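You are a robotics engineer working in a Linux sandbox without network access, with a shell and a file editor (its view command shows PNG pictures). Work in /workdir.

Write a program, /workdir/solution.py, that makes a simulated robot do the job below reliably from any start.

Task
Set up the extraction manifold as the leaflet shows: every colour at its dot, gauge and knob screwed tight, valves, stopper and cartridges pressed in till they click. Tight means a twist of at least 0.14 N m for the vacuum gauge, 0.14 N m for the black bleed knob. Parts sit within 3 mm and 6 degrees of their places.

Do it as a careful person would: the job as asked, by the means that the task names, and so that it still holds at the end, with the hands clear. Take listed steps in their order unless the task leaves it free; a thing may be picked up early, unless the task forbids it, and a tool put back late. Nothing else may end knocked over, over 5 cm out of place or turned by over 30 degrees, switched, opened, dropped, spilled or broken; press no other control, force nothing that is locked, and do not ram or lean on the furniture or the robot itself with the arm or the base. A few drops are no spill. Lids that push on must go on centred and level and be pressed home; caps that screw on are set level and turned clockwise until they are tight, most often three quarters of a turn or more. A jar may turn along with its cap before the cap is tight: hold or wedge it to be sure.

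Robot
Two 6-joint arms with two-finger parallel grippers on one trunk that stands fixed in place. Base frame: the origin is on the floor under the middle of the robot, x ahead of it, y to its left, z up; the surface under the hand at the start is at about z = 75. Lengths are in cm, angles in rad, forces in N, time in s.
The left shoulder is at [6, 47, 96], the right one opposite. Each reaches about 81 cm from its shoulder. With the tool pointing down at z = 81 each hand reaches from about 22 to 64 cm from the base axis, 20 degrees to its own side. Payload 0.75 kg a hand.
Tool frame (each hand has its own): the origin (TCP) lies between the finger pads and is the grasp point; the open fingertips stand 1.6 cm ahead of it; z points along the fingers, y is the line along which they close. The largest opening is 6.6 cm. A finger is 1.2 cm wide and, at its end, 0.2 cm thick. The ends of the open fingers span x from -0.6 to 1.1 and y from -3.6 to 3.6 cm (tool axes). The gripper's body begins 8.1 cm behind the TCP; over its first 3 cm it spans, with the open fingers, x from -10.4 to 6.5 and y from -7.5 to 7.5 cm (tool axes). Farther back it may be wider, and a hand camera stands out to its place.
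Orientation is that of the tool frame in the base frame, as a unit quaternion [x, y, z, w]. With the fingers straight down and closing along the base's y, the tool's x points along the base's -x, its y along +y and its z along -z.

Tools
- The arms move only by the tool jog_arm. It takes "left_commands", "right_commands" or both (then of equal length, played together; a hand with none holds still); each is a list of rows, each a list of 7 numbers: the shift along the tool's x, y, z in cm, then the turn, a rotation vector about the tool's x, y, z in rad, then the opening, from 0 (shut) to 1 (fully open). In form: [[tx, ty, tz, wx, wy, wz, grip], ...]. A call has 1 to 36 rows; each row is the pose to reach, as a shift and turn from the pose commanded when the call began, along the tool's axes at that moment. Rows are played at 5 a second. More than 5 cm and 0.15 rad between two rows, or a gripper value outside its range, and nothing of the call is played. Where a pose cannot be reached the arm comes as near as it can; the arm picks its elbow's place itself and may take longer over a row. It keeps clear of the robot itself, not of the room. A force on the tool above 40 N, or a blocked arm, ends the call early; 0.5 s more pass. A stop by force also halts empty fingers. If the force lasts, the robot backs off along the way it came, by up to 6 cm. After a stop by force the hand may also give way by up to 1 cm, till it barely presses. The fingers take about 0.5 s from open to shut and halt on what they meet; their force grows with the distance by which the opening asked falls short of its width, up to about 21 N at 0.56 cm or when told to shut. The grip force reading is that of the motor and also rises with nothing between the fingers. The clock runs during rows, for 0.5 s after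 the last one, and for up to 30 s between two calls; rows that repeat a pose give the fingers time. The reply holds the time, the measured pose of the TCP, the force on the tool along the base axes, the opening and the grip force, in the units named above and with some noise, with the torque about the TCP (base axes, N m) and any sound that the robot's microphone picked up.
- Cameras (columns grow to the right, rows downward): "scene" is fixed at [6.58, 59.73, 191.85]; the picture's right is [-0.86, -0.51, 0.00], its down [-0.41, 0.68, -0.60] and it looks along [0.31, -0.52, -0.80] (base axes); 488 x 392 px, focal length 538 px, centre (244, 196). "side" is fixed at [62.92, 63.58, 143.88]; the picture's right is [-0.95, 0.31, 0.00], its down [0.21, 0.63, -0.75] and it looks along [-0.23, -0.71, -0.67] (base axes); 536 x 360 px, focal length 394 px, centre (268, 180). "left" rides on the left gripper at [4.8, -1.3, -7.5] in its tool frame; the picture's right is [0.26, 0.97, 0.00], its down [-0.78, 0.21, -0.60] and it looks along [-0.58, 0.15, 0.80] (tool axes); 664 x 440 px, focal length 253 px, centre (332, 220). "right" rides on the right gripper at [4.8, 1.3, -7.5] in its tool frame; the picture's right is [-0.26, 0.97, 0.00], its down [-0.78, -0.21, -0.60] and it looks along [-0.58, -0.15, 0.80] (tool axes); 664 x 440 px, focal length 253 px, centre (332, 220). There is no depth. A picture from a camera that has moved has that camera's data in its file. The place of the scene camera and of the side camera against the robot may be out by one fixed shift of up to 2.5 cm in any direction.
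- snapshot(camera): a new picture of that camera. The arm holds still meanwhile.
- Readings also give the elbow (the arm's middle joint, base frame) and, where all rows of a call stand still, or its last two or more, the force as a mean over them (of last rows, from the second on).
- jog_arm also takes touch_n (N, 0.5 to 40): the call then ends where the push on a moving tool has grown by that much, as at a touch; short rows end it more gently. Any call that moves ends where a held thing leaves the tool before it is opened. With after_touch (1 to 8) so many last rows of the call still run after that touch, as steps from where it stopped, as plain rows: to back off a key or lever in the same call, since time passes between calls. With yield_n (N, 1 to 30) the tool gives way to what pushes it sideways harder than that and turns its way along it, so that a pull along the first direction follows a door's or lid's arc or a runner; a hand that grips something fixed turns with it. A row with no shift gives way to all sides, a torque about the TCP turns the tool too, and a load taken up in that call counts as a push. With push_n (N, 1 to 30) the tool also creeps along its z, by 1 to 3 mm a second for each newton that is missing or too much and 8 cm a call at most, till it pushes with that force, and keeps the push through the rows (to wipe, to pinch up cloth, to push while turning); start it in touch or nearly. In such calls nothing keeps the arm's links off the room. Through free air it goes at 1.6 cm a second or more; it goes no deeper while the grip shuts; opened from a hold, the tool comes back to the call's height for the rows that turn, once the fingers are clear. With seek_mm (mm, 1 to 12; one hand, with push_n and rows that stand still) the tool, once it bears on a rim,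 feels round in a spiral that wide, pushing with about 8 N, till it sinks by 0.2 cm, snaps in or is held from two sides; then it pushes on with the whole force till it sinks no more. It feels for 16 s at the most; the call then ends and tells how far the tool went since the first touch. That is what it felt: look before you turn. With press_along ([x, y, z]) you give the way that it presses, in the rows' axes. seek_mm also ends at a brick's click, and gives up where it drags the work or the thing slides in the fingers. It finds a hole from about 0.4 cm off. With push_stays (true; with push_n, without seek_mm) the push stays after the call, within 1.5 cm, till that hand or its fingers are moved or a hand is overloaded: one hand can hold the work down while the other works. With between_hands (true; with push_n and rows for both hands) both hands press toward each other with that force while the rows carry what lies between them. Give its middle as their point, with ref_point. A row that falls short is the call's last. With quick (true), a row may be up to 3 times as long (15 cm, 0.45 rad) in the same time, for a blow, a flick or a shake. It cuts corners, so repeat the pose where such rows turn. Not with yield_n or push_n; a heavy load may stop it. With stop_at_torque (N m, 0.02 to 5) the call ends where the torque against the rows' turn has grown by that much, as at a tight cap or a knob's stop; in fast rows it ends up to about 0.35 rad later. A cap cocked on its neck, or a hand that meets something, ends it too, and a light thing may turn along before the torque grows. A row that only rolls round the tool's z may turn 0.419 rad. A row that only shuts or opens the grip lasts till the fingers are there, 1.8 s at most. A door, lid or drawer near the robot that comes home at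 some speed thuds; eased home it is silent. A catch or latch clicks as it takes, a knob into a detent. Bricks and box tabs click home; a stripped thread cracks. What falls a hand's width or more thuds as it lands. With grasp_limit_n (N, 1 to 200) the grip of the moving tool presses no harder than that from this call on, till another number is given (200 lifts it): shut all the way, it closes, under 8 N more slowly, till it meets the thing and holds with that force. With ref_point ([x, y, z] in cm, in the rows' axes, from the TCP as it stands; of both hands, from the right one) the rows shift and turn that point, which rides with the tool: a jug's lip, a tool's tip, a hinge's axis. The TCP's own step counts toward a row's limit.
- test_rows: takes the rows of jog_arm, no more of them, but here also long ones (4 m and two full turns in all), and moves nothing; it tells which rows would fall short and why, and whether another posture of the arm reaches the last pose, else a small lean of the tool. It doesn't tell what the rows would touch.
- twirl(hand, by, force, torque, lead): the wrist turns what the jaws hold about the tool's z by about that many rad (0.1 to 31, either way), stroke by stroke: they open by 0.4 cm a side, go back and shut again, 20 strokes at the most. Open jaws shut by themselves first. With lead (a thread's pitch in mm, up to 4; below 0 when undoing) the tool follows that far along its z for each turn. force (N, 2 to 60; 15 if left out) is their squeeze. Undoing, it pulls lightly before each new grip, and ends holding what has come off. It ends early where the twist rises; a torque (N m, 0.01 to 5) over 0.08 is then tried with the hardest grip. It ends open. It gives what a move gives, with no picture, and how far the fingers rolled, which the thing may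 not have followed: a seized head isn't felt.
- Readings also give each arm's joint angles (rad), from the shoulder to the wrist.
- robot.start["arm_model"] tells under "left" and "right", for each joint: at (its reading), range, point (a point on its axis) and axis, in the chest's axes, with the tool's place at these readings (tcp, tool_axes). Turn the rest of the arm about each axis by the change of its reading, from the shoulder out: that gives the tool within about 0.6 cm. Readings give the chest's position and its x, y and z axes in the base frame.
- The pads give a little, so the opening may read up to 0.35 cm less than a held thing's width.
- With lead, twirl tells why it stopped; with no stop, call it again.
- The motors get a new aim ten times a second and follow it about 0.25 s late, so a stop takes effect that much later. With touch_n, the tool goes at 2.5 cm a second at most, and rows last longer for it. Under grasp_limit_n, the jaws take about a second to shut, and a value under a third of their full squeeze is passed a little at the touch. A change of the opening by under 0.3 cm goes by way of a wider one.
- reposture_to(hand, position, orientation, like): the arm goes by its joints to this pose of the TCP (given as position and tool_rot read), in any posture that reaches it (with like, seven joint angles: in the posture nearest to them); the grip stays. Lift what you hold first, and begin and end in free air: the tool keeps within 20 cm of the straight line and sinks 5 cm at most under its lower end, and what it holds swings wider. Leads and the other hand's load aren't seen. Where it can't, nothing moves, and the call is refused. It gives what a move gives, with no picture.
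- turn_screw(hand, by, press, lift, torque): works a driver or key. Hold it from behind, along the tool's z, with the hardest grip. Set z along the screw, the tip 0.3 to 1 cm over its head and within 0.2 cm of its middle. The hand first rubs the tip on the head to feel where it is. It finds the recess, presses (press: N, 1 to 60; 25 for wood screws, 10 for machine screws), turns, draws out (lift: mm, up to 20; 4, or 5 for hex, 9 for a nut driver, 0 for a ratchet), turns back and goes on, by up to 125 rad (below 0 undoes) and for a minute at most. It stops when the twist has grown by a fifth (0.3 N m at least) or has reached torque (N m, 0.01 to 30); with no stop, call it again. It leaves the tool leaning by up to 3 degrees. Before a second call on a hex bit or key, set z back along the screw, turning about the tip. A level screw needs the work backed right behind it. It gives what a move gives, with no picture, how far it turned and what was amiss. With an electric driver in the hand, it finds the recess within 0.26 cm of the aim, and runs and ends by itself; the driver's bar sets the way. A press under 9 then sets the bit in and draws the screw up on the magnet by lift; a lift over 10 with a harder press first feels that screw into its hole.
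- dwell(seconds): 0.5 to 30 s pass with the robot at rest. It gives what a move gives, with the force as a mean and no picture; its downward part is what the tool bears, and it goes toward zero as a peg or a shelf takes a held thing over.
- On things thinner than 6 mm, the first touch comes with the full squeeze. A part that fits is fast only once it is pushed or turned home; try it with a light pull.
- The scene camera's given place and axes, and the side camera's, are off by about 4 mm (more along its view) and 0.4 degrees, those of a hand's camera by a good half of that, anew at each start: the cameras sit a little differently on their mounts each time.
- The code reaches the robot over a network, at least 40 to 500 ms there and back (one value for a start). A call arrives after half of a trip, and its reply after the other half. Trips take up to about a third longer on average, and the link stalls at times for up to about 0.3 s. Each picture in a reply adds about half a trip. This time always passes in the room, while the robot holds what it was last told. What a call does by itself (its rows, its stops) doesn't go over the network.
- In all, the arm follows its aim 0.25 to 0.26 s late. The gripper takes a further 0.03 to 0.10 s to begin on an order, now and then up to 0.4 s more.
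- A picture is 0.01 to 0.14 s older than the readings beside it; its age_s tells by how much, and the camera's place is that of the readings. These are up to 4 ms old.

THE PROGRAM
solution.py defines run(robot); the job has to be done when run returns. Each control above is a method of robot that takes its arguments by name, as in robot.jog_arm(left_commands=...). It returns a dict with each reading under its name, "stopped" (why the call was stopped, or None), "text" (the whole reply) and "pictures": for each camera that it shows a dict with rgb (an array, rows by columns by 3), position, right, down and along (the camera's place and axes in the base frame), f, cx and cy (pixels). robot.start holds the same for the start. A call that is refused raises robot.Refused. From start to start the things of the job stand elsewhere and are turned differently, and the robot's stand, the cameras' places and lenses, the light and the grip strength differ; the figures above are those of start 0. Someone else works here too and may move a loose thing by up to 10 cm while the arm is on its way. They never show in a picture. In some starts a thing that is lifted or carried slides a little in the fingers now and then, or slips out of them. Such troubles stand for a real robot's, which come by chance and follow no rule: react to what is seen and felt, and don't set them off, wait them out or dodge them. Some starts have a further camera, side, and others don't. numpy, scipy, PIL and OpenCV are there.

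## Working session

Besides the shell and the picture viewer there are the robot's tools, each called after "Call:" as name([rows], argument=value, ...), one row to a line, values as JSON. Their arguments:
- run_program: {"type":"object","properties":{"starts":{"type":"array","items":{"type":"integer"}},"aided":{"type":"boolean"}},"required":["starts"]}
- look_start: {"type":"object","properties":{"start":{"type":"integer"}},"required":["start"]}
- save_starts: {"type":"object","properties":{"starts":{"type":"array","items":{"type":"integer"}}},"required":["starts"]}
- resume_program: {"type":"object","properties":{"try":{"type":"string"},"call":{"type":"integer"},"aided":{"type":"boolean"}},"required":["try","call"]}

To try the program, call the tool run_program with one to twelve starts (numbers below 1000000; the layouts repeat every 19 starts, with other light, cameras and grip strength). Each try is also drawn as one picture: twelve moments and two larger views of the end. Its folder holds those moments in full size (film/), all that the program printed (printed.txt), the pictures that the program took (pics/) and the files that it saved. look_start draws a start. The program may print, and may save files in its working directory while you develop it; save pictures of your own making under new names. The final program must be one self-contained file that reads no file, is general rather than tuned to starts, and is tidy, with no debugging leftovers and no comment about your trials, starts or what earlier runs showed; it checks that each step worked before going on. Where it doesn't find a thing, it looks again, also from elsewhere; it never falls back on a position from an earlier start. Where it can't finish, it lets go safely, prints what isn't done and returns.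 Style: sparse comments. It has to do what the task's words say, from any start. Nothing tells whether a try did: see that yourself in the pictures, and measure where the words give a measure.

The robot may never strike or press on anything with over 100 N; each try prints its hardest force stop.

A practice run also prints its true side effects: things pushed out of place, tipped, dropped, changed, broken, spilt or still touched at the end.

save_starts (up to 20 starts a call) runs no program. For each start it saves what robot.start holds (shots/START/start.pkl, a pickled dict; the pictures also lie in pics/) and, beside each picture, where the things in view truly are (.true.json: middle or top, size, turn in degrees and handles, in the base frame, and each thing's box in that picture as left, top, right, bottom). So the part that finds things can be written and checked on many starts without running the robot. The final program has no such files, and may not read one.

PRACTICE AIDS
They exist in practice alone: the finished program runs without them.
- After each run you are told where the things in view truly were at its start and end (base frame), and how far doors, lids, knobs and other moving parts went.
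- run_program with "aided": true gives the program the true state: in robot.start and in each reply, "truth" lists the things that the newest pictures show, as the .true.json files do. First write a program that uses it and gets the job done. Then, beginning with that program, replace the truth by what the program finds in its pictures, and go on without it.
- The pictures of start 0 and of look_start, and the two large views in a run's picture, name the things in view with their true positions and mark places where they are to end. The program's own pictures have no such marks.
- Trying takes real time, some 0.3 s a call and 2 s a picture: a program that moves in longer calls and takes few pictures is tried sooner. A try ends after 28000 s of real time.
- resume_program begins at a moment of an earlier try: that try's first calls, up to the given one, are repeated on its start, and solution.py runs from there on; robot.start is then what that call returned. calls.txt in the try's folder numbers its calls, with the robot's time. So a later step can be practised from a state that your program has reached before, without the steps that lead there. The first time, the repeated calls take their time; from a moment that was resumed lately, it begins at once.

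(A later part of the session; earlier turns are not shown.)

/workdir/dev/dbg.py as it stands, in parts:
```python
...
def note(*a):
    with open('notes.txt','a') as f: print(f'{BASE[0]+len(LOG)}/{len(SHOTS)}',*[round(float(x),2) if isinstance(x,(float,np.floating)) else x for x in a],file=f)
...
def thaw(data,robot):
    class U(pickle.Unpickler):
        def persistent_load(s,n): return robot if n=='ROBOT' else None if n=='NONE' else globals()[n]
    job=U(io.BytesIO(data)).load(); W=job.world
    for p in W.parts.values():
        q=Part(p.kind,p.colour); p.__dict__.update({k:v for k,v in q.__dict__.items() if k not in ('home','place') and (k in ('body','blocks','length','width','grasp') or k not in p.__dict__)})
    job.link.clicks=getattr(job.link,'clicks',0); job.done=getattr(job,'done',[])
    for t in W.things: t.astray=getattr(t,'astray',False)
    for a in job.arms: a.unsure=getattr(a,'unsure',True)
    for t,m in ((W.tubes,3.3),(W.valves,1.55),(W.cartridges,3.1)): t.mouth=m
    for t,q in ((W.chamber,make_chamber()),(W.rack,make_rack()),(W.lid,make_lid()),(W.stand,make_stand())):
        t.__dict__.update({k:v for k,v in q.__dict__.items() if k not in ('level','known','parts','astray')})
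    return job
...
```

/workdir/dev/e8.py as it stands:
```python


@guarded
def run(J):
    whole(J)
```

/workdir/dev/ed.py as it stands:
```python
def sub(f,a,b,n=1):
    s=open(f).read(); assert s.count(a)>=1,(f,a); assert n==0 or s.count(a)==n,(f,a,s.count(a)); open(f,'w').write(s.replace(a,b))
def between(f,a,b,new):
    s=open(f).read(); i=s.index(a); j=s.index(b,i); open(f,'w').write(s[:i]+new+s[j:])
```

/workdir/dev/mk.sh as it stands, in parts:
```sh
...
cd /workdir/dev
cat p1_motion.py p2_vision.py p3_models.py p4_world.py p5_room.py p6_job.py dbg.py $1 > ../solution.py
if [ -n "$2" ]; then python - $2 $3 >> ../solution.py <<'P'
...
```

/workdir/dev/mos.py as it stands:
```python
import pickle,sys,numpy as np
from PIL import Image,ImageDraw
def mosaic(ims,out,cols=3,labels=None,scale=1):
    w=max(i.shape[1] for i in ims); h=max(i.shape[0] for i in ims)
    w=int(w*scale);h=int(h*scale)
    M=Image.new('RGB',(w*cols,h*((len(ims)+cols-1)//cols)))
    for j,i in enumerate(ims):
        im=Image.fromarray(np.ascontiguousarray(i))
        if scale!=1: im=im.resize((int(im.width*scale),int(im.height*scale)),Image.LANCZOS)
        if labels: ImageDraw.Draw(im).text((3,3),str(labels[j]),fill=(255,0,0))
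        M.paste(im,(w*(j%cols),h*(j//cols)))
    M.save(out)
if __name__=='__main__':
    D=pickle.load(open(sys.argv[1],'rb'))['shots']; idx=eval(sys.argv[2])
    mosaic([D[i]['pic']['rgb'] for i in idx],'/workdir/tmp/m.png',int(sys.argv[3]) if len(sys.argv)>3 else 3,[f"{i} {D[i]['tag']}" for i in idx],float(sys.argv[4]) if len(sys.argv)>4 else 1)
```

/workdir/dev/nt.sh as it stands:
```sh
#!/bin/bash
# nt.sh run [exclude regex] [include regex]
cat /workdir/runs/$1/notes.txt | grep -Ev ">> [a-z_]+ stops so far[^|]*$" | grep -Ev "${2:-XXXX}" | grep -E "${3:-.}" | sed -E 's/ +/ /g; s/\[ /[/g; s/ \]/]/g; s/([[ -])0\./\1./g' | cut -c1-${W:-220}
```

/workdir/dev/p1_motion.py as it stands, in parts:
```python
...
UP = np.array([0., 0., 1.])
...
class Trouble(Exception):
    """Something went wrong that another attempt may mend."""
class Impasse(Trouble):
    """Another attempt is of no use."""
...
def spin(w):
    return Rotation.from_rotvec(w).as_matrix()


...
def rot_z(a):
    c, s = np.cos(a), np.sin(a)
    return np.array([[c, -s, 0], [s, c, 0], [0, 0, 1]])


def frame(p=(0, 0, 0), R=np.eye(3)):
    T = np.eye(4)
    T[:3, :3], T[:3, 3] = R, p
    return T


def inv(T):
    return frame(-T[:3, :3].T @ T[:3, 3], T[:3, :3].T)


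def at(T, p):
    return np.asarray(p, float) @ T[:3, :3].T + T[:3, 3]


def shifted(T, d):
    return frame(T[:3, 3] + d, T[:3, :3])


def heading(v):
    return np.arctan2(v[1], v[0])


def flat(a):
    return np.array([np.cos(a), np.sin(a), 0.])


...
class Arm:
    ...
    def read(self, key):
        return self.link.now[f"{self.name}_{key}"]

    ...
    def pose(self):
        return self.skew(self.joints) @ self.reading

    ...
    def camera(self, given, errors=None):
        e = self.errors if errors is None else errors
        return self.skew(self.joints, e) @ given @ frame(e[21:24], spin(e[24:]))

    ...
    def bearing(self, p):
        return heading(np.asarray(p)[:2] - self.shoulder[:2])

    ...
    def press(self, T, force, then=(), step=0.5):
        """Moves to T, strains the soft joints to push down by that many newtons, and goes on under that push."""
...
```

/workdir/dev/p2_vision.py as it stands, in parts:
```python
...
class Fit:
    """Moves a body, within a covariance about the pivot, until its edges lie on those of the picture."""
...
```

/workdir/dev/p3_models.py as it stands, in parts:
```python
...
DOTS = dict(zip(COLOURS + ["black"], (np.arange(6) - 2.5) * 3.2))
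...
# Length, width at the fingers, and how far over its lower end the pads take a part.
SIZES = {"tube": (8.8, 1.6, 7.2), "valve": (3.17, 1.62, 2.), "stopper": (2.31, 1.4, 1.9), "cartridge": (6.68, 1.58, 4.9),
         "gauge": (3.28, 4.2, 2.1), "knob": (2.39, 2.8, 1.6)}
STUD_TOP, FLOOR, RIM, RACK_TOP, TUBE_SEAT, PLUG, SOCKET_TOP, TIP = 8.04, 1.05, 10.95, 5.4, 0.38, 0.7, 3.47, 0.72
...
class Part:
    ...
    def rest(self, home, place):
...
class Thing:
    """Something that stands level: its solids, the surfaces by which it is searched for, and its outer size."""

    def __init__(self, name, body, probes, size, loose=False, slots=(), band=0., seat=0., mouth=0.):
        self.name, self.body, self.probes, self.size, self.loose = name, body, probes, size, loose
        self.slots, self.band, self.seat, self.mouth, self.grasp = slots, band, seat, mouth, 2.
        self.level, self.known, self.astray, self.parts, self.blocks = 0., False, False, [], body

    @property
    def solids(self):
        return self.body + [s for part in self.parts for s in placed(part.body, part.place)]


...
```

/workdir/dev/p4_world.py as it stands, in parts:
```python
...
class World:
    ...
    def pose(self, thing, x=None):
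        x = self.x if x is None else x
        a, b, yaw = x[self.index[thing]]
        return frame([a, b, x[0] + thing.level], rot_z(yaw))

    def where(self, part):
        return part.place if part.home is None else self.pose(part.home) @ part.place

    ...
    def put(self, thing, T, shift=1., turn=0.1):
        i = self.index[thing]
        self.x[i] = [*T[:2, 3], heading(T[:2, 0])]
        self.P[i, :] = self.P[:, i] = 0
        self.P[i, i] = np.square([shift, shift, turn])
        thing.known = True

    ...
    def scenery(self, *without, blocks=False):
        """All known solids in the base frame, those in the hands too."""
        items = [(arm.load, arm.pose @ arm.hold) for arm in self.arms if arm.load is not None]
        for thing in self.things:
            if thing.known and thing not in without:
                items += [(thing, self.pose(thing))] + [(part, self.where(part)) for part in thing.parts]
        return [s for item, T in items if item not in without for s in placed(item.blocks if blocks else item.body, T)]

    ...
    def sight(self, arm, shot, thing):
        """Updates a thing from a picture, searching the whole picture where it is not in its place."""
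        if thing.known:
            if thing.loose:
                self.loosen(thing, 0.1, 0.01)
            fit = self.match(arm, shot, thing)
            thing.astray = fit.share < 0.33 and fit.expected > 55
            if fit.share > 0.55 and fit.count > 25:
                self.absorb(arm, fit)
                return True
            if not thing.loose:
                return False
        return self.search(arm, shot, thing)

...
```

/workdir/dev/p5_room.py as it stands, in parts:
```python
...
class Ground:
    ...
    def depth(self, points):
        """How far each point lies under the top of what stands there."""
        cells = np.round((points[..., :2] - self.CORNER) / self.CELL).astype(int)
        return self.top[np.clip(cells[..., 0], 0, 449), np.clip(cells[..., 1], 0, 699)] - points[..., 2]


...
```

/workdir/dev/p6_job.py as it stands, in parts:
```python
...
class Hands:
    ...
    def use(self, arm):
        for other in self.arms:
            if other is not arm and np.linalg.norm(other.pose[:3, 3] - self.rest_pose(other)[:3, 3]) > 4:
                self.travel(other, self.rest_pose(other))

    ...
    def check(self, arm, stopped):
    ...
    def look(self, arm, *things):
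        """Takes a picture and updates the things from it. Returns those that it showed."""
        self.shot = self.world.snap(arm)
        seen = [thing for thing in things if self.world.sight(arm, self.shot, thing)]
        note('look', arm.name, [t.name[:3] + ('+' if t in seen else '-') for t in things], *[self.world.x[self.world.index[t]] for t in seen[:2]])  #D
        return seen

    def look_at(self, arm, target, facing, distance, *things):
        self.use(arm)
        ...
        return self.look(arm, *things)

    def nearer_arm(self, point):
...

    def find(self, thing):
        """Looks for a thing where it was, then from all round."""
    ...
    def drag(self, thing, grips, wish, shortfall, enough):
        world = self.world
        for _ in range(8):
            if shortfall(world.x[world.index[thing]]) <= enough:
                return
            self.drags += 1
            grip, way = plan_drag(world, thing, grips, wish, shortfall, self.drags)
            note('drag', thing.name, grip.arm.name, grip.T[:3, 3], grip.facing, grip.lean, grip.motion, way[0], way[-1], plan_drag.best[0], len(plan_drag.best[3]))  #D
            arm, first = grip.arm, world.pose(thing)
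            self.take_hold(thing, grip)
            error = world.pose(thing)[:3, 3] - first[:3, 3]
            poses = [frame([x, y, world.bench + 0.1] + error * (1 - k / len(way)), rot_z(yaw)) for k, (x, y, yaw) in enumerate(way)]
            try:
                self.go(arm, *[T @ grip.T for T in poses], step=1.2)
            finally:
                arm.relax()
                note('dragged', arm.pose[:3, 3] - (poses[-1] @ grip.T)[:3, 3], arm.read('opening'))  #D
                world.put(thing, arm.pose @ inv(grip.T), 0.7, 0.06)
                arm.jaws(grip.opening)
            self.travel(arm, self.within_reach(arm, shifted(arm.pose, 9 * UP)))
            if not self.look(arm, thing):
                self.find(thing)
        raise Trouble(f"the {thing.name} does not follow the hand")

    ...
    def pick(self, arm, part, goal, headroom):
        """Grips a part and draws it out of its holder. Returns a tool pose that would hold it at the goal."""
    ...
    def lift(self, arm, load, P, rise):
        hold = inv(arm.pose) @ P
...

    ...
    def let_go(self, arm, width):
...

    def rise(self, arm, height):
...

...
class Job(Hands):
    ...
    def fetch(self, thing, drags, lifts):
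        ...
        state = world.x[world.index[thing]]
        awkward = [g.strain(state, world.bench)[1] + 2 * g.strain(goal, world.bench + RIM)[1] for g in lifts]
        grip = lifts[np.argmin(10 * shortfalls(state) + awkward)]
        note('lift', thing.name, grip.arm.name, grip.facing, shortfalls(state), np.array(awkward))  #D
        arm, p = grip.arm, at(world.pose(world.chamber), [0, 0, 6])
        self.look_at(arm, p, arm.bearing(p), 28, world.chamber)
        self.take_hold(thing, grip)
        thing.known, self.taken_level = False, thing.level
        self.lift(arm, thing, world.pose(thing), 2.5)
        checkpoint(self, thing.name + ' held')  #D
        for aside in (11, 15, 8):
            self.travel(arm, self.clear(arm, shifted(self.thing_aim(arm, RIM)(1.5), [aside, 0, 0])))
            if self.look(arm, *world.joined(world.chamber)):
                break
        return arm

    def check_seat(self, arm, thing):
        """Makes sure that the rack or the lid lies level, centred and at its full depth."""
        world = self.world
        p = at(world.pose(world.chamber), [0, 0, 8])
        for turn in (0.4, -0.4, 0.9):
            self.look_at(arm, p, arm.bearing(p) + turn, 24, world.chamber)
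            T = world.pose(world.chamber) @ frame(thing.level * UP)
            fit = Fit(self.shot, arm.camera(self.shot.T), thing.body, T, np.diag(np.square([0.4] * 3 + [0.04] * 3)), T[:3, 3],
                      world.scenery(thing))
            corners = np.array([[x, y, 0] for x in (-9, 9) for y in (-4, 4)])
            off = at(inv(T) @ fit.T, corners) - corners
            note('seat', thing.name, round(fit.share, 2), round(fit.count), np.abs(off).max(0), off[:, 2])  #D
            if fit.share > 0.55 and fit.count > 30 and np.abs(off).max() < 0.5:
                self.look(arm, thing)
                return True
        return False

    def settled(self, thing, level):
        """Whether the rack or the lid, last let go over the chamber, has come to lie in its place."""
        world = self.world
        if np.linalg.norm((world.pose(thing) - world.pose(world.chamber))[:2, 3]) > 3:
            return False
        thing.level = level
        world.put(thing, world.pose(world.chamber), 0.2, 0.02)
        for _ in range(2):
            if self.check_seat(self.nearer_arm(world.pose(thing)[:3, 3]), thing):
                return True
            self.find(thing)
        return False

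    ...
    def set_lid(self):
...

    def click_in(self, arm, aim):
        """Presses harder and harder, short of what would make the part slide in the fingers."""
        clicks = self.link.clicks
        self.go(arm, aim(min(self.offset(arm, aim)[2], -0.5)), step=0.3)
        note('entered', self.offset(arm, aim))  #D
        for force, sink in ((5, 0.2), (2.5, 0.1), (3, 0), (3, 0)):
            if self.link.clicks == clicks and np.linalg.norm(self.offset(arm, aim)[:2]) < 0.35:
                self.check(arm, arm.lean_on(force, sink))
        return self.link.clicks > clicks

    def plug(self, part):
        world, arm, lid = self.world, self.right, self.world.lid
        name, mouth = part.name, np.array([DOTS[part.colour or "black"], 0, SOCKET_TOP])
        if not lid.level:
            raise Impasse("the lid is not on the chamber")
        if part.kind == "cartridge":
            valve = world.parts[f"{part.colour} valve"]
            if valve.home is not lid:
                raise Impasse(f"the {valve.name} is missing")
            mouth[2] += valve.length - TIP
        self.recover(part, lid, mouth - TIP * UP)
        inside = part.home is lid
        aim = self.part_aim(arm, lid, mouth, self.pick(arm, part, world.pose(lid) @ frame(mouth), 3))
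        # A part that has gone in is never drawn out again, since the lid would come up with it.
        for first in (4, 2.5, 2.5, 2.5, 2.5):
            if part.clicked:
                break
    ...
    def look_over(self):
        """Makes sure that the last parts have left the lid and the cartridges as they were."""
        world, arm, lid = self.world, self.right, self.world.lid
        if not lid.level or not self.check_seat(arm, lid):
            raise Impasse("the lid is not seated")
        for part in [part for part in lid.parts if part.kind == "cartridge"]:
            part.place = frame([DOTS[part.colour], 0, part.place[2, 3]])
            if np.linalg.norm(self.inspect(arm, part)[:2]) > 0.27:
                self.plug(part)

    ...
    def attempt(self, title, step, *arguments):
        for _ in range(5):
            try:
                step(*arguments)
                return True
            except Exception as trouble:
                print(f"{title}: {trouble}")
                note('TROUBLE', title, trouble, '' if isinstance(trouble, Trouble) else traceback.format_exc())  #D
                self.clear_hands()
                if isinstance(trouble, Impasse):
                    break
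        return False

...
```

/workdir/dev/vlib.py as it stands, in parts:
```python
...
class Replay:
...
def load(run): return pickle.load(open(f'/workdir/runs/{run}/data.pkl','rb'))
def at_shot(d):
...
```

View /workdir/tmp/m.png

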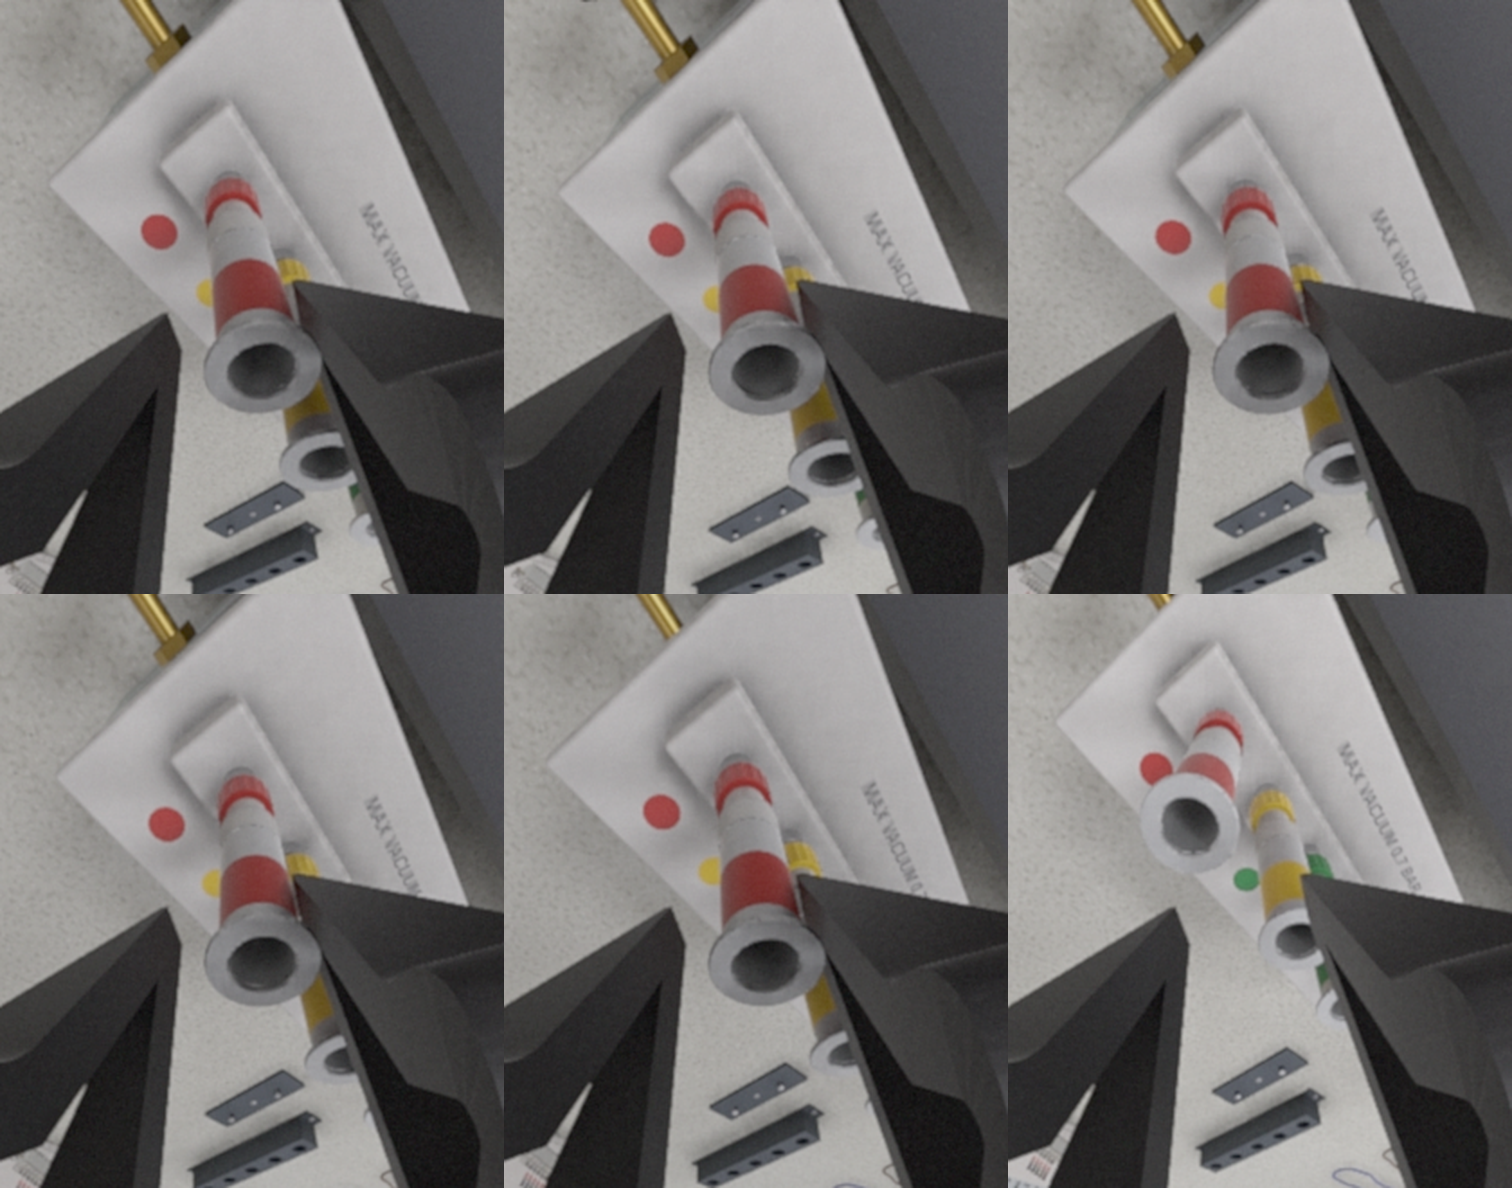

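```bash
cd /workdir/dev; ./nt.sh 029_start132 "look" | awk '/## 21/{f=1} f' | head -22; cat > t28.py <<'P'
from vlib import *
import sys,glob
out=[]
for d in sorted(glob.glob('/workdir/runs/02[89]*')):
    run=d.split('/')[-1]; D=load(run)['shots']; prev=None
    for i,s in enumerate(D):
        if s['cam']!='right' or i<100: continue
        J=thaw(s['state'],Replay(None)); a=J.right
        cur=(a.load.name,a.hold,a.read('opening'),i) if a.load is not None and getattr(a.load,'kind','')=='cartridge' else None
        if prev and not cur:
            top=at(prev[1],[0,0,6.64]); out.append((prev[2],run[-3:],prev[0],top,prev[1][:2,2],prev[3]))
        prev=cur
out.sort(key=lambda x:x[0])
for o in out[:3]+out[len(out)//2:len(out)//2+2]+out[-22:]: print(*o)
P
python t28.py
```

```text
742/188 ## 21 pressing the red cartridge in
742/188 pick red cartridge 1.1 .14 .13 1.1
745/189 locate red cartridge .97 39 [7.68 -. .4] [-.01 .]
747/190 locate red cartridge .91 53 [7.69 -.01 .39] [-.02 .]
748/190 at [-.4 -.09 -.61]
750/191 locate red cartridge .94 53 [7.68 . .4] [-.02 .]
751/191 at [.14 .09 .31]
752/191 close 1.58 1.52 33.3
754/192 in hand 1 .82 56 [-.22 -.08 .45 -.01 .05 .]
756/192 resync [.13 .03 .38 . -. -.]
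758/193 in hand 1 .78 54 [.18 .12 -.38 .01 -.04 -.]
760/194 in hand 0 .78 52 [-.02 .03 -.06 . . .]
761/194 miss [-.04 -.01 .27] [-. -. .]
762/194 entered [.09 .06 -.22]
763/194 >> jog_arm heard: snap
763/194 clicked [.02 . -.76]
768/195 locate red cartridge .15 7 [-8. . 5.2] [. .]
778/200 locate red cartridge .56 19 [-8.04 -.01 5.08] [-.13 -.02]
778/200 inspect [-.68 -.12 -.16]
778/200 TROUBLE pressing the red cartridge in the red cartridge leans 
778/200 pick red cartridge .0 .0 1.1 1.1
781/201 locate red cartridge .94 16 [-8.35 -.11 5.08] [-.14 -.03]
1.41 128 yellow cartridge [ 0.19  0.05 -1.23] [-0.03  0.  ] 173
1.41 136 blue cartridge [ 0.23 -0.1  -1.07] [-0.01 -0.  ] 174
1.42 127 yellow cartridge [ 0.2  -0.11 -0.93] [-0.08  0.  ] 157
1.45 130 green cartridge [ 0.37 -0.01 -1.17] [0.02 0.02] 166
1.45 132 purple cartridge [ 0.08  0.05 -0.96] [-0.06 -0.  ] 168
1.46 135 red cartridge [ 0.23  0.08 -0.91] [-0.26  0.01] 162
1.46 135 purple cartridge [ 0.17  0.06 -0.93] [0.01 0.01] 186
1.47 124 green cartridge [ 0.33  0.06 -0.99] [-0.   -0.01] 180
1.47 126 purple cartridge [ 0.42 -0.06 -0.97] [0.01 0.01] 181
1.48 128 green cartridge [ 0.4   0.03 -0.78] [-0.  0.] 167
1.48 130 yellow cartridge [ 0.27 -0.03 -0.81] [-0.06  0.01] 160
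1.48 130 blue cartridge [ 0.26 -0.05 -0.92] [0.01 0.01] 172
1.48 130 purple cartridge [ 0.37  0.02 -0.86] [0.01 0.  ] 178
1.48 131 red cartridge [-0.1  -0.05 -0.85] [-0.22  0.  ] 150
1.48 131 green cartridge [ 0.36 -0.11 -1.  ] [-0.   -0.01] 162
1.48 135 yellow cartridge [ 0.04  0.1  -0.76] [-0.14  0.  ] 168
1.48 135 blue cartridge [ 0.31  0.07 -0.8 ] [ 0.   -0.01] 180
1.49 129 yellow cartridge [ 0.14  0.13 -0.93] [-0.02 -0.  ] 178
1.49 129 purple cartridge [ 0.31  0.11 -0.9 ] [0.01 0.01] 196
1.5 126 red cartridge [ 0.46 -0.08 -0.79] [-0.22  0.  ] 157
1.5 134 green cartridge [ 0.38 -0.07 -0.75] [0.01 0.01] 170
1.51 116 blue cartridge [ 0.58 -0.01 -0.75] [-0.03  0.  ] 190
1.51 125 red cartridge [ 0.34  0.01 -0.63] [-0.22  0.  ] 151
1.51 129 red cartridge [-0.25  0.1  -1.16] [-0.21 -0.01] 172
1.52 132 red cartridge [ 0.34  0.04 -0.47] [-0.13  0.01] 193
1.52 136 green cartridge [ 0.48 -0.08 -0.67] [ 0.01 -0.01] 168
1.53 129 green cartridge [ 0.39  0.1  -0.77] [0.02 0.  ] 184
```

```bash
cd /workdir/runs; for r in 027_* 028_* 029_*; do echo -n "${r: -3} "; grep " seat " $r/notes.txt | sed -E 's/ +/ /g; s/\[ /[/g' | awk '{printf "%s %s %s %s %s %s | ", $3,$4,$5,$6,$7,$8}'; echo; done; for r in 028_* 029_*; do echo -n "${r: -3}:$(awk '/## 11/{f=1} f' $r/notes.txt | grep -c "'lid-'") "; done
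```

```text
106 rack 0.89 123 [0.12 0.13 0.35] | lid 0.9 101 [0.01 0.05 0.19] | 
107 rack 0.92 128 [0.01 0.07 0.4 | lid 0.94 104 [0.03 0.1 0.17] | 
109 rack 0.98 135 [0.06 0.1 0.14] | lid 0.95 123 [0.03 0.01 0.2 | 
111 rack 0.71 94 [0.11 0.09 0.46] | lid 0.88 104 [0.03 0.03 0.3 | 
113 rack 0.96 129 [0.1 0.13 0.27] | lid 0.94 120 [0.04 0.03 0.19] | 
115 rack 0.98 133 [0.04 0.16 0.2 | lid 0.93 121 [0.09 0.07 0.21] | 
116 rack 0.98 133 [0.07 0.06 0.24] | lid 0.96 107 [0.1 0.01 0.2 | 
118 rack 0.92 124 [0.06 0.09 0.4 | lid 0.91 119 [0.02 0.02 0.18] | 
119 rack 0.96 131 [0.08 0.12 0.25] | lid 0.94 120 [0.04 0.05 0.16] | 
120 rack 0.86 117 [0.02 0.03 0.41] | lid 0.92 94 [0.02 0.07 0.2 | 
121 rack 0.99 135 [0.08 0.17 0.15] | lid 0.92 113 [0.02 0.11 0.22] | 
123 rack 0.78 106 [0.06 0.02 0.37] | lid 0.93 108 [0.04 0.05 0.23] | 
116 rack 0.96 131 [0. 0.09 0.22] | lid 0.95 98 [0.08 0.04 0.22] | lid 0.62 55 [0.13 0.03 0.1 | 
124 rack 0.9 124 [0.04 0.04 0.22] | lid 0.94 119 [0.05 0.11 0.24] | lid 0.38 43 [0.09 0.13 0.18] | lid 0.51 50 [0.05 0.03 0.07] | lid 0.69 73 [0.07 0.03 0.11] | 
125 rack 0.91 127 [0.12 0.05 0.36] | lid 0.93 110 [0.08 0.12 0.15] | lid 0.61 60 [0.77 1.35 0.1 | lid 0.73 98 [0.02 0.12 0.07] | 
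126 rack 0.97 132 [0.07 0.03 0.29] | lid 0.92 106 [0.05 0.05 0.19] | lid 0.55 49 [0.1 0.11 0.11] | 
127 rack 0.65 89 [0.12 0.12 0.53] | rack 0.77 91 [0.09 0.07 0.41] | lid 0.88 103 [0.06 0.04 0.17] | lid 0.54 48 [0.05 0.15 0.16] | lid 0.7 89 [0.04 0.11 0.07] | 
125 rack 0.9 122 [0.05 0.03 0.26] | lid 0.9 108 [0.03 0.13 0.18] | lid 0.66 60 [0.02 0.12 0.07] | 
128 rack 0.95 133 [0.18 0.04 0.11] | lid 0.92 118 [0.03 0.03 0.21] | lid 0.22 24 [0.75 1.19 0.91] | lid 0.52 53 [0.02 0.09 0.06] | lid 0.68 69 [0.05 0.05 0.11] | 
129 rack 0.94 130 [0.09 0.09 0.34] | lid 0.93 110 [0.01 0.03 0.24] | lid 0.59 53 [0.01 0.05 0.1 | 
130 rack 0.91 124 [0.01 0.06 0.31] | lid 0.89 104 [0.04 0.07 0.24] | lid 0.59 54 [0.06 0.08 0.09] | 
131 rack 0.98 135 [0.01 0.02 0.23] | lid 0.94 111 [0.04 0.09 0.2 | lid 0.59 52 [0.1 0.05 0.08] | 
132 rack 0.73 99 [0.04 0.06 0.45] | lid 0.91 117 [0.09 0.07 0.16] | lid 0.59 66 [0.23 0.19 0.31] | 
133 rack 0.89 121 [0.17 0.04 0.25] | lid 0.94 123 [0.03 0.06 0.11] | lid 0.45 51 [0.11 0.12 0.14] | lid 0.51 53 [0.12 0.04 0.09] | lid 0.67 71 [0.11 0.05 0.08] | 
134 rack 0.96 130 [0.09 0.17 0.2 | lid 0.93 122 [0.05 0.06 0.18] | lid 0.63 72 [0.14 0.07 0.04] | 
135 rack 0.99 134 [0.07 0.09 0.29] | lid 0.95 112 [0.02 0.06 0.14] | lid 0.57 47 [0.05 0.11 0.1 | 
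136 rack 0.77 105 [0.05 0.07 0.52] | rack 0.86 102 [0.05 0.09 0.39] | lid 0.91 104 [0.08 0.12 0.19] | lid 0.56 49 [0.07 0.1 0.17] | 
116:0 124:4 125:0 126:0 127:0 125:0 128:2 129:0 130:0 131:0 132:18 133:0 134:0 135:0 136:0 
```

```bash
cd /workdir/dev; cat > t29.py <<'P'
from vlib import *
import sys,glob
corners=np.array([[x,y,0] for x in (-9,9) for y in (-4,4)])
for d in sorted(glob.glob('/workdir/runs/029*')):
    run=d.split('/')[-1]; D=load(run)['shots']
    idx=[int(l.split()[0].split('/')[1])-1 for l in open(d+'/notes.txt') if ' seat lid' in l]
    if '132' in run: idx+=[194,195,196,197,198,199,200]
    for i in idx:
        J,a,shot=at_shot(D[i]); W=J.world; ok=W.sight(a,shot,W.chamber); lid=W.lid
        T=W.pose(W.chamber)@frame(lid.level*UP); s=''
        for p in lid.parts: p.place=frame([DOTS[p.colour or 'black'],0,{'cartridge':5.2}.get(p.kind,2.75)])
        for sp in ((0.4,0.4,0.04),(0.6,0.4,0.03)):
            fit=Fit(shot,a.camera(shot.T),lid.solids,T,np.diag(np.square([sp[0]]*2+[sp[1]]+[sp[2]]*3)),at(T,[0,0,2]),W.scenery(lid))
            off=at(inv(T)@fit.T,corners)-corners
            s+=f'| {fit.share:.2f} {fit.count:3.0f} {off.mean(0)[:2]} {off[:,2]} '
        print(run[-3:],i,int(ok),s)
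P
python t29.py
```

```text
125 106 0 | 0.90 108 [ 0.03 -0.12] [0.18 0.07 0.16 0.04] | 0.90 108 [ 0.03 -0.12] [0.18 0.07 0.16 0.05] 
125 177 0 | 0.88 279 [ 0.04 -0.09] [-0.06 -0.09  0.12  0.09] | 0.88 279 [ 0.04 -0.09] [-0.06 -0.09  0.12  0.09] 
128 113 0 | 0.93 119 [-0.02  0.  ] [0.21 0.15 0.2  0.14] | 0.93 119 [-0.02  0.  ] [0.21 0.15 0.2  0.14] 
128 181 0 | 0.85 250 [-0.05  0.07] [0.06 0.04 0.03 0.02] | 0.86 252 [-0.05  0.07] [0.05 0.04 0.03 0.02] 
128 182 0 | 0.85 224 [-0.03  0.1 ] [0.02 0.01 0.01 0.  ] | 0.84 224 [-0.03  0.1 ] [0.02 0.01 0.01 0.  ] 
128 183 0 | 0.89 289 [-0.06  0.05] [0.09 0.08 0.08 0.06] | 0.89 289 [-0.06  0.05] [0.09 0.08 0.08 0.06] 
129 130 0 | 0.93 110 [-0.01  0.03] [0.2  0.1  0.24 0.14] | 0.93 110 [-0.01  0.03] [0.2  0.11 0.24 0.15] 
129 198 0 | 0.80 244 [ 0.   -0.05] [0.06 0.01 0.06 0.01] | 0.80 244 [ 0.   -0.05] [0.06 0.01 0.06 0.01] 
130 112 0 | 0.89 104 [-0.04 -0.06] [0.24 0.15 0.2  0.11] | 0.89 104 [-0.04 -0.06] [0.24 0.15 0.2  0.12] 
130 180 0 | 0.78 200 [0.   0.01] [0.14 0.19 0.09 0.14] | 0.78 200 [-0.    0.01] [0.13 0.18 0.09 0.13] 
131 108 0 | 0.94 111 [ 0.03 -0.07] [0.15 0.07 0.2  0.12] | 0.94 111 [ 0.03 -0.07] [0.15 0.07 0.2  0.12] 
131 176 0 | 0.77 200 [ 0.1  -0.03] [ 0.02 -0.02  0.08  0.04] | 0.77 200 [ 0.1  -0.03] [ 0.02 -0.02  0.08  0.04] 
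132 126 0 | 0.91 117 [-0.08 -0.04] [0.14 0.14 0.16 0.16] | 0.92 118 [-0.08 -0.04] [0.15 0.14 0.16 0.16] 
132 209 0 | 0.71 203 [-0.25 -0.13] [0.62 0.63 0.19 0.19] | 0.70 201 [-0.25 -0.13] [0.62 0.63 0.19 0.19] 
132 194 0 | 0.27  40 [-0.83 -0.17] [-0.26 -0.22  0.5   0.55] | 0.30  49 [-1.   -0.07] [0.16 0.23 0.87 0.94] 
132 195 0 | 0.67 130 [-1.1   0.02] [0.61 0.68 0.07 0.14] | 0.69 133 [-1.12  0.03] [0.64 0.71 0.1  0.17] 
132 196 0 | 0.58 123 [-0.95  0.02] [ 0.45  0.47 -0.11 -0.1 ] | 0.59 124 [-1.    0.02] [ 0.54  0.55 -0.05 -0.03] 
132 197 0 | 0.64 142 [-1.09  0.01] [0.61 0.65 0.16 0.21] | 0.64 142 [-1.09  0.02] [0.63 0.67 0.18 0.22] 
132 198 1 | 0.44  96 [-0.58 -0.18] [-0.03  0.03  0.22  0.28] | 0.43  95 [-0.59 -0.18] [-0.02  0.03  0.21  0.26] 
132 199 0 | 0.67 161 [-1.   -0.11] [0.69 0.7  0.15 0.16] | 0.68 162 [-1.   -0.12] [0.7  0.7  0.16 0.17] 
132 200 0 | 0.47  46 [-0.76 -0.11] [-0.3  -0.23  0.51  0.57] | 0.47  47 [-0.79 -0.1 ] [-0.21 -0.14  0.55  0.62] 
133 114 0 | 0.94 123 [ 0.01 -0.02] [0.11 0.07 0.11 0.06] | 0.94 123 [ 0.01 -0.02] [0.11 0.07 0.11 0.06] 
133 183 0 | 0.71 200 [-0.12  0.09] [ 0.06  0.09 -0.07 -0.04] | 0.72 201 [-0.12  0.09] [ 0.06  0.1  -0.07 -0.03] 
133 184 0 | 0.72 191 [-0.12  0.1 ] [ 0.05  0.06 -0.03 -0.02] | 0.71 190 [-0.12  0.1 ] [ 0.05  0.06 -0.03 -0.02] 
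133 185 0 | 0.76 260 [-0.11  0.09] [ 0.03  0.08 -0.11 -0.07] | 0.75 256 [-0.11  0.08] [ 0.03  0.08 -0.11 -0.07] 
134 114 0 | 0.93 122 [-0.05 -0.06] [0.18 0.1  0.12 0.04] | 0.93 122 [-0.05 -0.06] [0.18 0.1  0.12 0.04] 
134 184 0 | 0.88 250 [-0.14 -0.04] [ 0.03 -0.    0.07  0.04] | 0.88 249 [-0.14 -0.03] [ 0.03 -0.    0.06  0.04] 
135 116 0 | 0.95 112 [-0.01  0.04] [0.13 0.07 0.14 0.07] | 0.94 112 [-0.01  0.04] [0.13 0.07 0.14 0.07] 
135 188 0 | 0.95 231 [ 0.04 -0.06] [-0.07 -0.08  0.09  0.08] | 0.95 232 [ 0.04 -0.06] [-0.07 -0.08  0.09  0.08] 
136 112 0 | 0.92 105 [ 0.08 -0.1 ] [0.19 0.09 0.15 0.05] | 0.92 105 [ 0.08 -0.1 ] [0.19 0.1  0.15 0.06] 
136 182 0 | 0.80 208 [ 0.1  -0.08] [0.1  0.09 0.08 0.06] | 0.80 208 [ 0.1  -0.08] [0.1  0.08 0.08 0.06] 
```

```bash
cd /workdir/dev; python - <<'P'
from ed import *
sub('p3_models.py','"cartridge": (6.68, 1.58, 4.9)','"cartridge": (6.68, 1.58, 4.45)')
sub('p3_models.py','''        self.level, self.known, self.astray, self.parts, self.blocks = 0., False, False, [], body
''','''        self.level, self.tilt, self.parts, self.blocks = 0., np.eye(4), [], body
        self.known, self.astray, self.doubtful = False, False, False
''')
sub('p3_models.py','''"""Something that stands level: its''','''"""Something that stands on the bench or the chamber: its''')
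f='p4_world.py'
sub(f,"return frame([a, b, x[0] + thing.level], rot_z(yaw))","return frame([a, b, x[0] + thing.level], rot_z(yaw)) @ thing.tilt")
sub(f,'''            thing.astray = fit.share < 0.33 and fit.expected > 55
''','''            thing.astray = fit.share < 0.33 and fit.expected > 55
            thing.doubtful |= fit.share < 0.55 and fit.expected > 55
''')
f='p6_job.py'
between(f,"    def check_seat(self, arm, thing):","    def settled(self",'''    def check_seat(self, thing):
        """Whether the rack or the lid lies level and at its full depth. Notes its tilt where it does not."""
        world = self.world
        p = at(world.pose(world.chamber), [0, 0, thing.level + 3])
        arm, corners = self.nearer_arm(p), [[x, y, 0] for x in (-9, 9) for y in (-4, 4)]
        for turn in (0.4, -0.4, 0.9):
            self.look_at(arm, p, arm.bearing(p) + turn, 24, world.chamber)
            T = world.pose(thing)
            fit = Fit(self.shot, arm.camera(self.shot.T), thing.solids, T, np.diag(np.square([0.6, 0.6, 0.4, 0.03, 0.03, 0.03])),
                      at(T, [0, 0, 2]), world.scenery(thing))
            raised = at(fit.T, corners)[:, 2] - world.bench - thing.level
            note('seat', thing.name, round(fit.share, 2), round(fit.count), raised, fit.T[:2, 3] - world.pose(world.chamber)[:2, 3])  #D
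            if fit.share > 0.6 and fit.count > 30:
                thing.tilt = np.eye(4)
                world.put(thing, fit.T, 0.2, 0.02)
                if np.abs(raised).max() < 0.5 and np.ptp(raised) < 0.3:
                    self.look(arm, thing)
                    thing.doubtful = False
                    return True
                thing.tilt = inv(world.pose(thing)) @ fit.T
        return False

''')
sub(f,"self.check_seat(self.nearer_arm(world.pose(thing)[:3, 3]), thing)","self.check_seat(thing)")
sub(f,'''        thing.level = level
        world.put(thing, world.pose(world.chamber), 0.2, 0.02)''','''        thing.level, thing.tilt = level, np.eye(4)
        world.put(thing, world.pose(world.chamber), 0.2, 0.02)''')
sub(f,'''        self.lift(arm, thing, world.pose(thing), 2.5)
''','''        P, thing.tilt = world.pose(thing), np.eye(4)
        self.lift(arm, thing, P, 2.5)
''')
sub(f,'''    def click_in(self, arm, aim):''','''    def reseat_lid(self):
        """Slides a lid that has come to ride on the rim downhill, by its stopper or a valve, until it drops in."""
        world, lid = self.world, self.world.lid
        if not lid.parts:
            return self.set_lid()
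        for _ in range(4):
            if self.check_seat(lid):
                return
            self.find(lid)
            if lid.tilt[2, 2] < 1:
                part = min(lid.parts, key=lambda part: part.length)
                arm, seat = self.nearer_arm(world.where(part)[:3, 3]), part.place
                downhill = flat(heading(world.pose(lid)[:2, 2]))
                self.pick(arm, part, world.where(part), 0)
                try:
                    T = shifted(arm.pose, (world.bench + lid.level + seat[2, 3] - (arm.pose @ arm.hold)[2, 3]) * UP)
                    self.check(arm, arm.press(arm.pose, 2, [shifted(T, 1.2 * downhill)], 0.2))
                finally:
                    self.let_go(arm, part.width + 1.1)
                    part.rest(lid, seat)
                self.rise(arm, 4)
                lid.tilt = np.eye(4)
                world.put(lid, shifted(world.pose(lid), downhill), 0.5, 0.03)
        raise Trouble("the lid is not seated")

    def click_in(self, arm, aim):''')
sub(f,'''            raise Impasse("the lid is not on the chamber")
''','''            raise Impasse("the lid is not on the chamber")
        if lid.doubtful:
            self.reseat_lid()
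''')
sub(f,'''        if not lid.level or not self.check_seat(arm, lid):
            raise Impasse("the lid is not seated")
        for part in [part for part in lid.parts if part.kind == "cartridge"]:
''','''        if not lid.level:
            raise Impasse("the lid is not on the chamber")
        self.reseat_lid()
        self.use(arm)
        for part in [part for part in lid.parts if part.kind == "cartridge"]:
''')
sub(f,'''        for _ in range(5):
            try:
                step''','''        for _ in range(8):
            try:
                step''')
sub('dbg.py',"    for t in W.things: t.astray=getattr(t,'astray',False)","    for t in W.things: t.astray=getattr(t,'astray',False); t.doubtful=getattr(t,'doubtful',False); t.tilt=getattr(t,'tilt',np.eye(4))")
sub('dbg.py',"('level','known','parts','astray')","('level','known','parts','astray','tilt','doubtful')")
P
./mk.sh e8.py 029_start132 802; grep " seat rack" ../runs/029_*/notes.txt | sed -E 's/ +/ /g' | cut -d' ' -f4-
```

```text
built
0.9 122 [0.05 0.03 0.26] [ 0.02 -0.11 -0.13 -0.26]
0.95 133 [0.18 0.04 0.11] [-0.11 -0.06 -0.03 0.02]
0.94 130 [0.09 0.09 0.34] [ 0.05 -0.12 -0.17 -0.34]
0.91 124 [0.01 0.06 0.31] [ 0.04 -0.13 -0.14 -0.31]
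0.98 135 [0.01 0.02 0.23] [-0.02 -0.13 -0.12 -0.23]
0.73 99 [0.04 0.06 0.45] [-0.33 -0.45 -0.02 -0.14]
0.89 121 [0.17 0.04 0.25] [-0.25 -0.25 -0.08 -0.09]
0.96 130 [0.09 0.17 0.2 ] [-0.16 -0.2 -0.04 -0.08]
0.99 134 [0.07 0.09 0.29] [ 0.01 -0.12 -0.15 -0.29]
0.77 105 [0.05 0.07 0.52] [-0.07 -0.27 -0.32 -0.52]
0.86 102 [0.05 0.09 0.39] [ 0.14 -0.15 -0.1 -0.39]
```

Call:
resume_program(try="029_start132", call=802)

```text
start 132: the program ran to its end; ended at 1144 s after 12 calls; force stops 0; side effects: none; picture: runs/031_start132/film.png
truly, at the start (base frame, cm): glass vacuum chamber middle [41.0, -8.3, 80.5], turned 83.0 degrees; white tube rack middle [61.4, -14.0, 79.3], turned 89.0 degrees; manifold lid middle [64.0, 13.5, 76.7], turned -89.0 degrees; red banded collection tube middle [60.8, 28.5, 79.8], turned -90.0 degrees; yellow banded collection tube middle [49.4, 28.5, 79.8], turned -90.0 degrees; green banded collection tube middle [64.6, 28.5, 79.8], turned -90.0 degrees; blue banded collection tube middle [53.2, 28.5, 79.8], turned -90.0 degrees; purple banded collection tube middle [57.0, 28.5, 79.8], turned -90.0 degrees; red flow valve middle [51.8, -33.0, 77.4], turned -90.0 degrees; red banded sorbent cartridge middle [65.1, -40.5, 78.8], turned -90.0 degrees; yellow flow valve middle [63.2, -33.0, 77.4], turned -90.0 degrees; yellow banded sorbent cartridge middle [57.5, -40.5, 78.8], turned -90.0 degrees; green flow valve middle [48.0, -33.0, 77.4], turned -90.0 degrees; green banded sorbent cartridge middle [53.7, -40.5, 78.8], turned -90.0 degrees; blue flow valve middle [67.0, -33.0, 77.4], turned -90.0 degrees; blue banded sorbent cartridge middle [61.3, -40.5, 78.8], turned -90.0 degrees
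truly, at the end (base frame, cm): glass vacuum chamber middle [25.6, -2.0, 80.5], turned 83.0 degrees; white tube rack middle [25.6, -2.4, 80.3], turned 83.0 degrees; manifold lid middle [25.5, -2.8, 87.4], turned 83.0 degrees; red flow valve middle [24.6, -10.6, 90.3], turned -41.0 degrees; red banded sorbent cartridge middle [24.5, -10.5, 94.5], turned -33.0 degrees; yellow flow valve middle [25.0, -7.5, 90.1], turned -39.0 degrees; yellow banded sorbent cartridge middle [25.0, -7.4, 94.3], turned -33.0 degrees; green flow valve middle [25.3, -4.3, 90.1], turned -43.0 degrees; green banded sorbent cartridge middle [25.4, -4.2, 94.3], turned -33.0 degrees; blue flow valve middle [25.7, -1.2, 89.9], turned -36.0 degrees; blue banded sorbent cartridge middle [25.7, -1.0, 94.1], turned -31.0 degrees; purple flow valve middle [26.1, 2.0, 89.9], turned -38.0 degrees; purple banded sorbent cartridge middle [26.2, 2.1, 94.1], turned -35.0 degrees; black port stopper middle [26.5, 5.2, 89.4], turned -36.0 degrees; vacuum gauge middle [27.5, 13.9, 83.8], turned -11.0 degrees; black bleed knob middle [23.7, -18.0, 83.5], turned -62.0 degrees
```

```bash
cd /workdir/dev; ./nt.sh 031_start132; python mos.py ../runs/031_start132/data.pkl "[0,1]" 2 1.1
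```

```text
802/0 ## 22 checking the manifold
804/0 resync [-. . .04 . -. .]
806/1 look right ['cha-']
806/1 seat lid .62 157 [.47 .45 .34 .32] [.12 -.21]
807/2 look right ['lid-']
808/3 look right ['lid-']
808/3 locate purple cartridge .79 20 [4.82 -. 5.41] [.05 -.]
808/3 inspect [.24 -.01 .24]
809/4 look right ['lid-']
809/4 locate blue cartridge .86 29 [1.62 .01 5.5] [.04 .02]
809/4 inspect [.17 .1 .27]
810/5 look right ['lid-']
810/5 locate green cartridge .88 35 [-1.58 -. 5.59] [.04 -.]
810/5 inspect [.19 -.01 .37]
811/6 look right ['lid+'] [25.51 -1.93 1.46]
811/6 locate yellow cartridge .81 39 [-4.8 .01 5.39] [.03 .]
811/6 inspect [.15 .02 .23]
812/7 look right ['lid+'] [25.51 -1.93 1.46]
812/7 locate red cartridge .86 40 [-8.06 . 5.65] [.01 .03]
812/7 inspect [-.03 .14 .16]
812/7 == checkpoint 812 checking the manifold t=1135.2
```

```bash
cd /workdir/dev; cat > t29.py <<'P'
from vlib import *
import sys,glob
corners=np.array([[x,y,0] for x in (-9,9) for y in (-4,4)])
for d in sorted(glob.glob('/workdir/runs/029*')+glob.glob('/workdir/runs/031*')):
    run=d.split('/')[-1]; D=load(run)['shots']
    idx=[int(l.split()[0].split('/')[1])-1 for l in open(d+'/notes.txt') if ' seat lid' in l][-1:]
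    if '029_start132' in run: idx+=[126,194,195,196,197,198,199,200]
    for i in idx:
        J,a,shot=at_shot(D[i]); W=J.world; ok=W.sight(a,shot,W.chamber); lid=W.lid
        T=W.pose(lid); s=''
        for p in lid.parts: p.place=frame([DOTS[p.colour or 'black'],0,{'cartridge':5.2}.get(p.kind,2.75)])
        H=[np.eye(4)]+[frame([.6*u,.6*v,PLUG/2],spin([v*PLUG/9.4,-u*PLUG/22,0])) for u,v in ((1,0),(-1,0),(0,1),(0,-1))]
        F=[Fit(shot,a.camera(shot.T),lid.solids,T@h,np.diag(np.square([.4,.4,.15,.012,.012,.02])),at(T,[0,0,2]),W.scenery(lid)) for h in H]
        fit=max(F,key=lambda f:f.count*f.share)
        off=at(inv(T)@fit.T,corners)-corners
        print(run[-3:],i,' '.join(f'{f.share:.2f}/{f.count:3.0f}' for f in F),F.index(fit),off.mean(0)[:2],off[:,2])
P
python t29.py
```

```text
125 177 0.88/280 0.87/278 0.88/279 0.51/162 0.55/177 0 [ 0.08 -0.05] [-0.06 -0.09  0.12  0.09]
128 183 0.89/290 0.88/290 0.89/296 0.89/294 0.89/293 2 [-0.02 -0.01] [0.11 0.1  0.08 0.07]
129 198 0.80/244 0.79/240 0.76/231 0.44/121 0.79/240 0 [-0.01 -0.06] [0.05 0.01 0.06 0.01]
130 180 0.79/204 0.77/199 0.78/202 0.68/175 0.48/133 0 [-0.01  0.12] [0.12 0.17 0.08 0.12]
131 176 0.77/200 0.77/199 0.77/198 0.45/119 0.39/112 0 [ 0.03 -0.04] [ 0.02 -0.02  0.08  0.04]
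132 209 0.70/201 0.71/204 0.72/206 0.50/141 0.52/149 2 [-0.28 -0.01] [0.63 0.63 0.18 0.19]
132 126 0.91/116 0.89/113 0.87/113 0.71/ 91 0.65/ 83 0 [-0.07 -0.05] [0.11 0.1  0.14 0.13]
132 194 0.19/ 30 0.09/ 10 0.47/ 69 0.24/ 44 0.16/ 22 2 [-0.98 -0.04] [0.63 0.64 0.06 0.07]
132 195 0.63/120 0.46/ 84 0.69/133 0.44/ 83 0.38/ 71 2 [-0.98  0.08] [0.66 0.71 0.09 0.14]
132 196 0.55/113 0.38/ 78 0.58/125 0.39/ 71 0.40/ 85 2 [-0.93  0.08] [0.63 0.64 0.02 0.03]
132 197 0.60/131 0.56/124 0.64/141 0.45/ 97 0.30/ 60 2 [-0.96  0.08] [0.65 0.68 0.13 0.16]
132 198 0.41/ 91 0.43/ 96 0.60/132 0.36/ 78 0.23/ 52 2 [-1.02 -0.01] [0.69 0.7  0.16 0.16]
132 199 0.67/161 0.64/154 0.67/161 0.39/ 92 0.34/ 84 2 [-1.02 -0.02] [0.7  0.7  0.15 0.15]
132 200 0.40/ 41 0.22/ 23 0.53/ 58 0.21/ 19 0.33/ 30 2 [-0.92  0.04] [0.6  0.63 0.09 0.12]
133 185 0.75/257 0.77/266 0.78/265 0.74/252 0.68/237 2 [-0.08  0.04] [ 0.06  0.11 -0.1  -0.05]
134 184 0.87/246 0.87/244 0.88/249 0.60/169 0.57/162 2 [-0.01 -0.03] [0.04 0.02 0.06 0.04]
135 188 0.94/230 0.92/225 0.93/228 0.92/225 0.57/145 0 [ 0.   -0.01] [-0.07 -0.08  0.09  0.08]
136 182 0.80/208 0.81/210 0.80/208 0.77/198 0.43/123 1 [0.02 0.03] [0.1  0.09 0.1  0.09]
132 0 0.71/182 0.69/178 0.71/182 0.49/127 0.50/130 0 [-0.25 -0.01] [0.58 0.57 0.17 0.16]
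```

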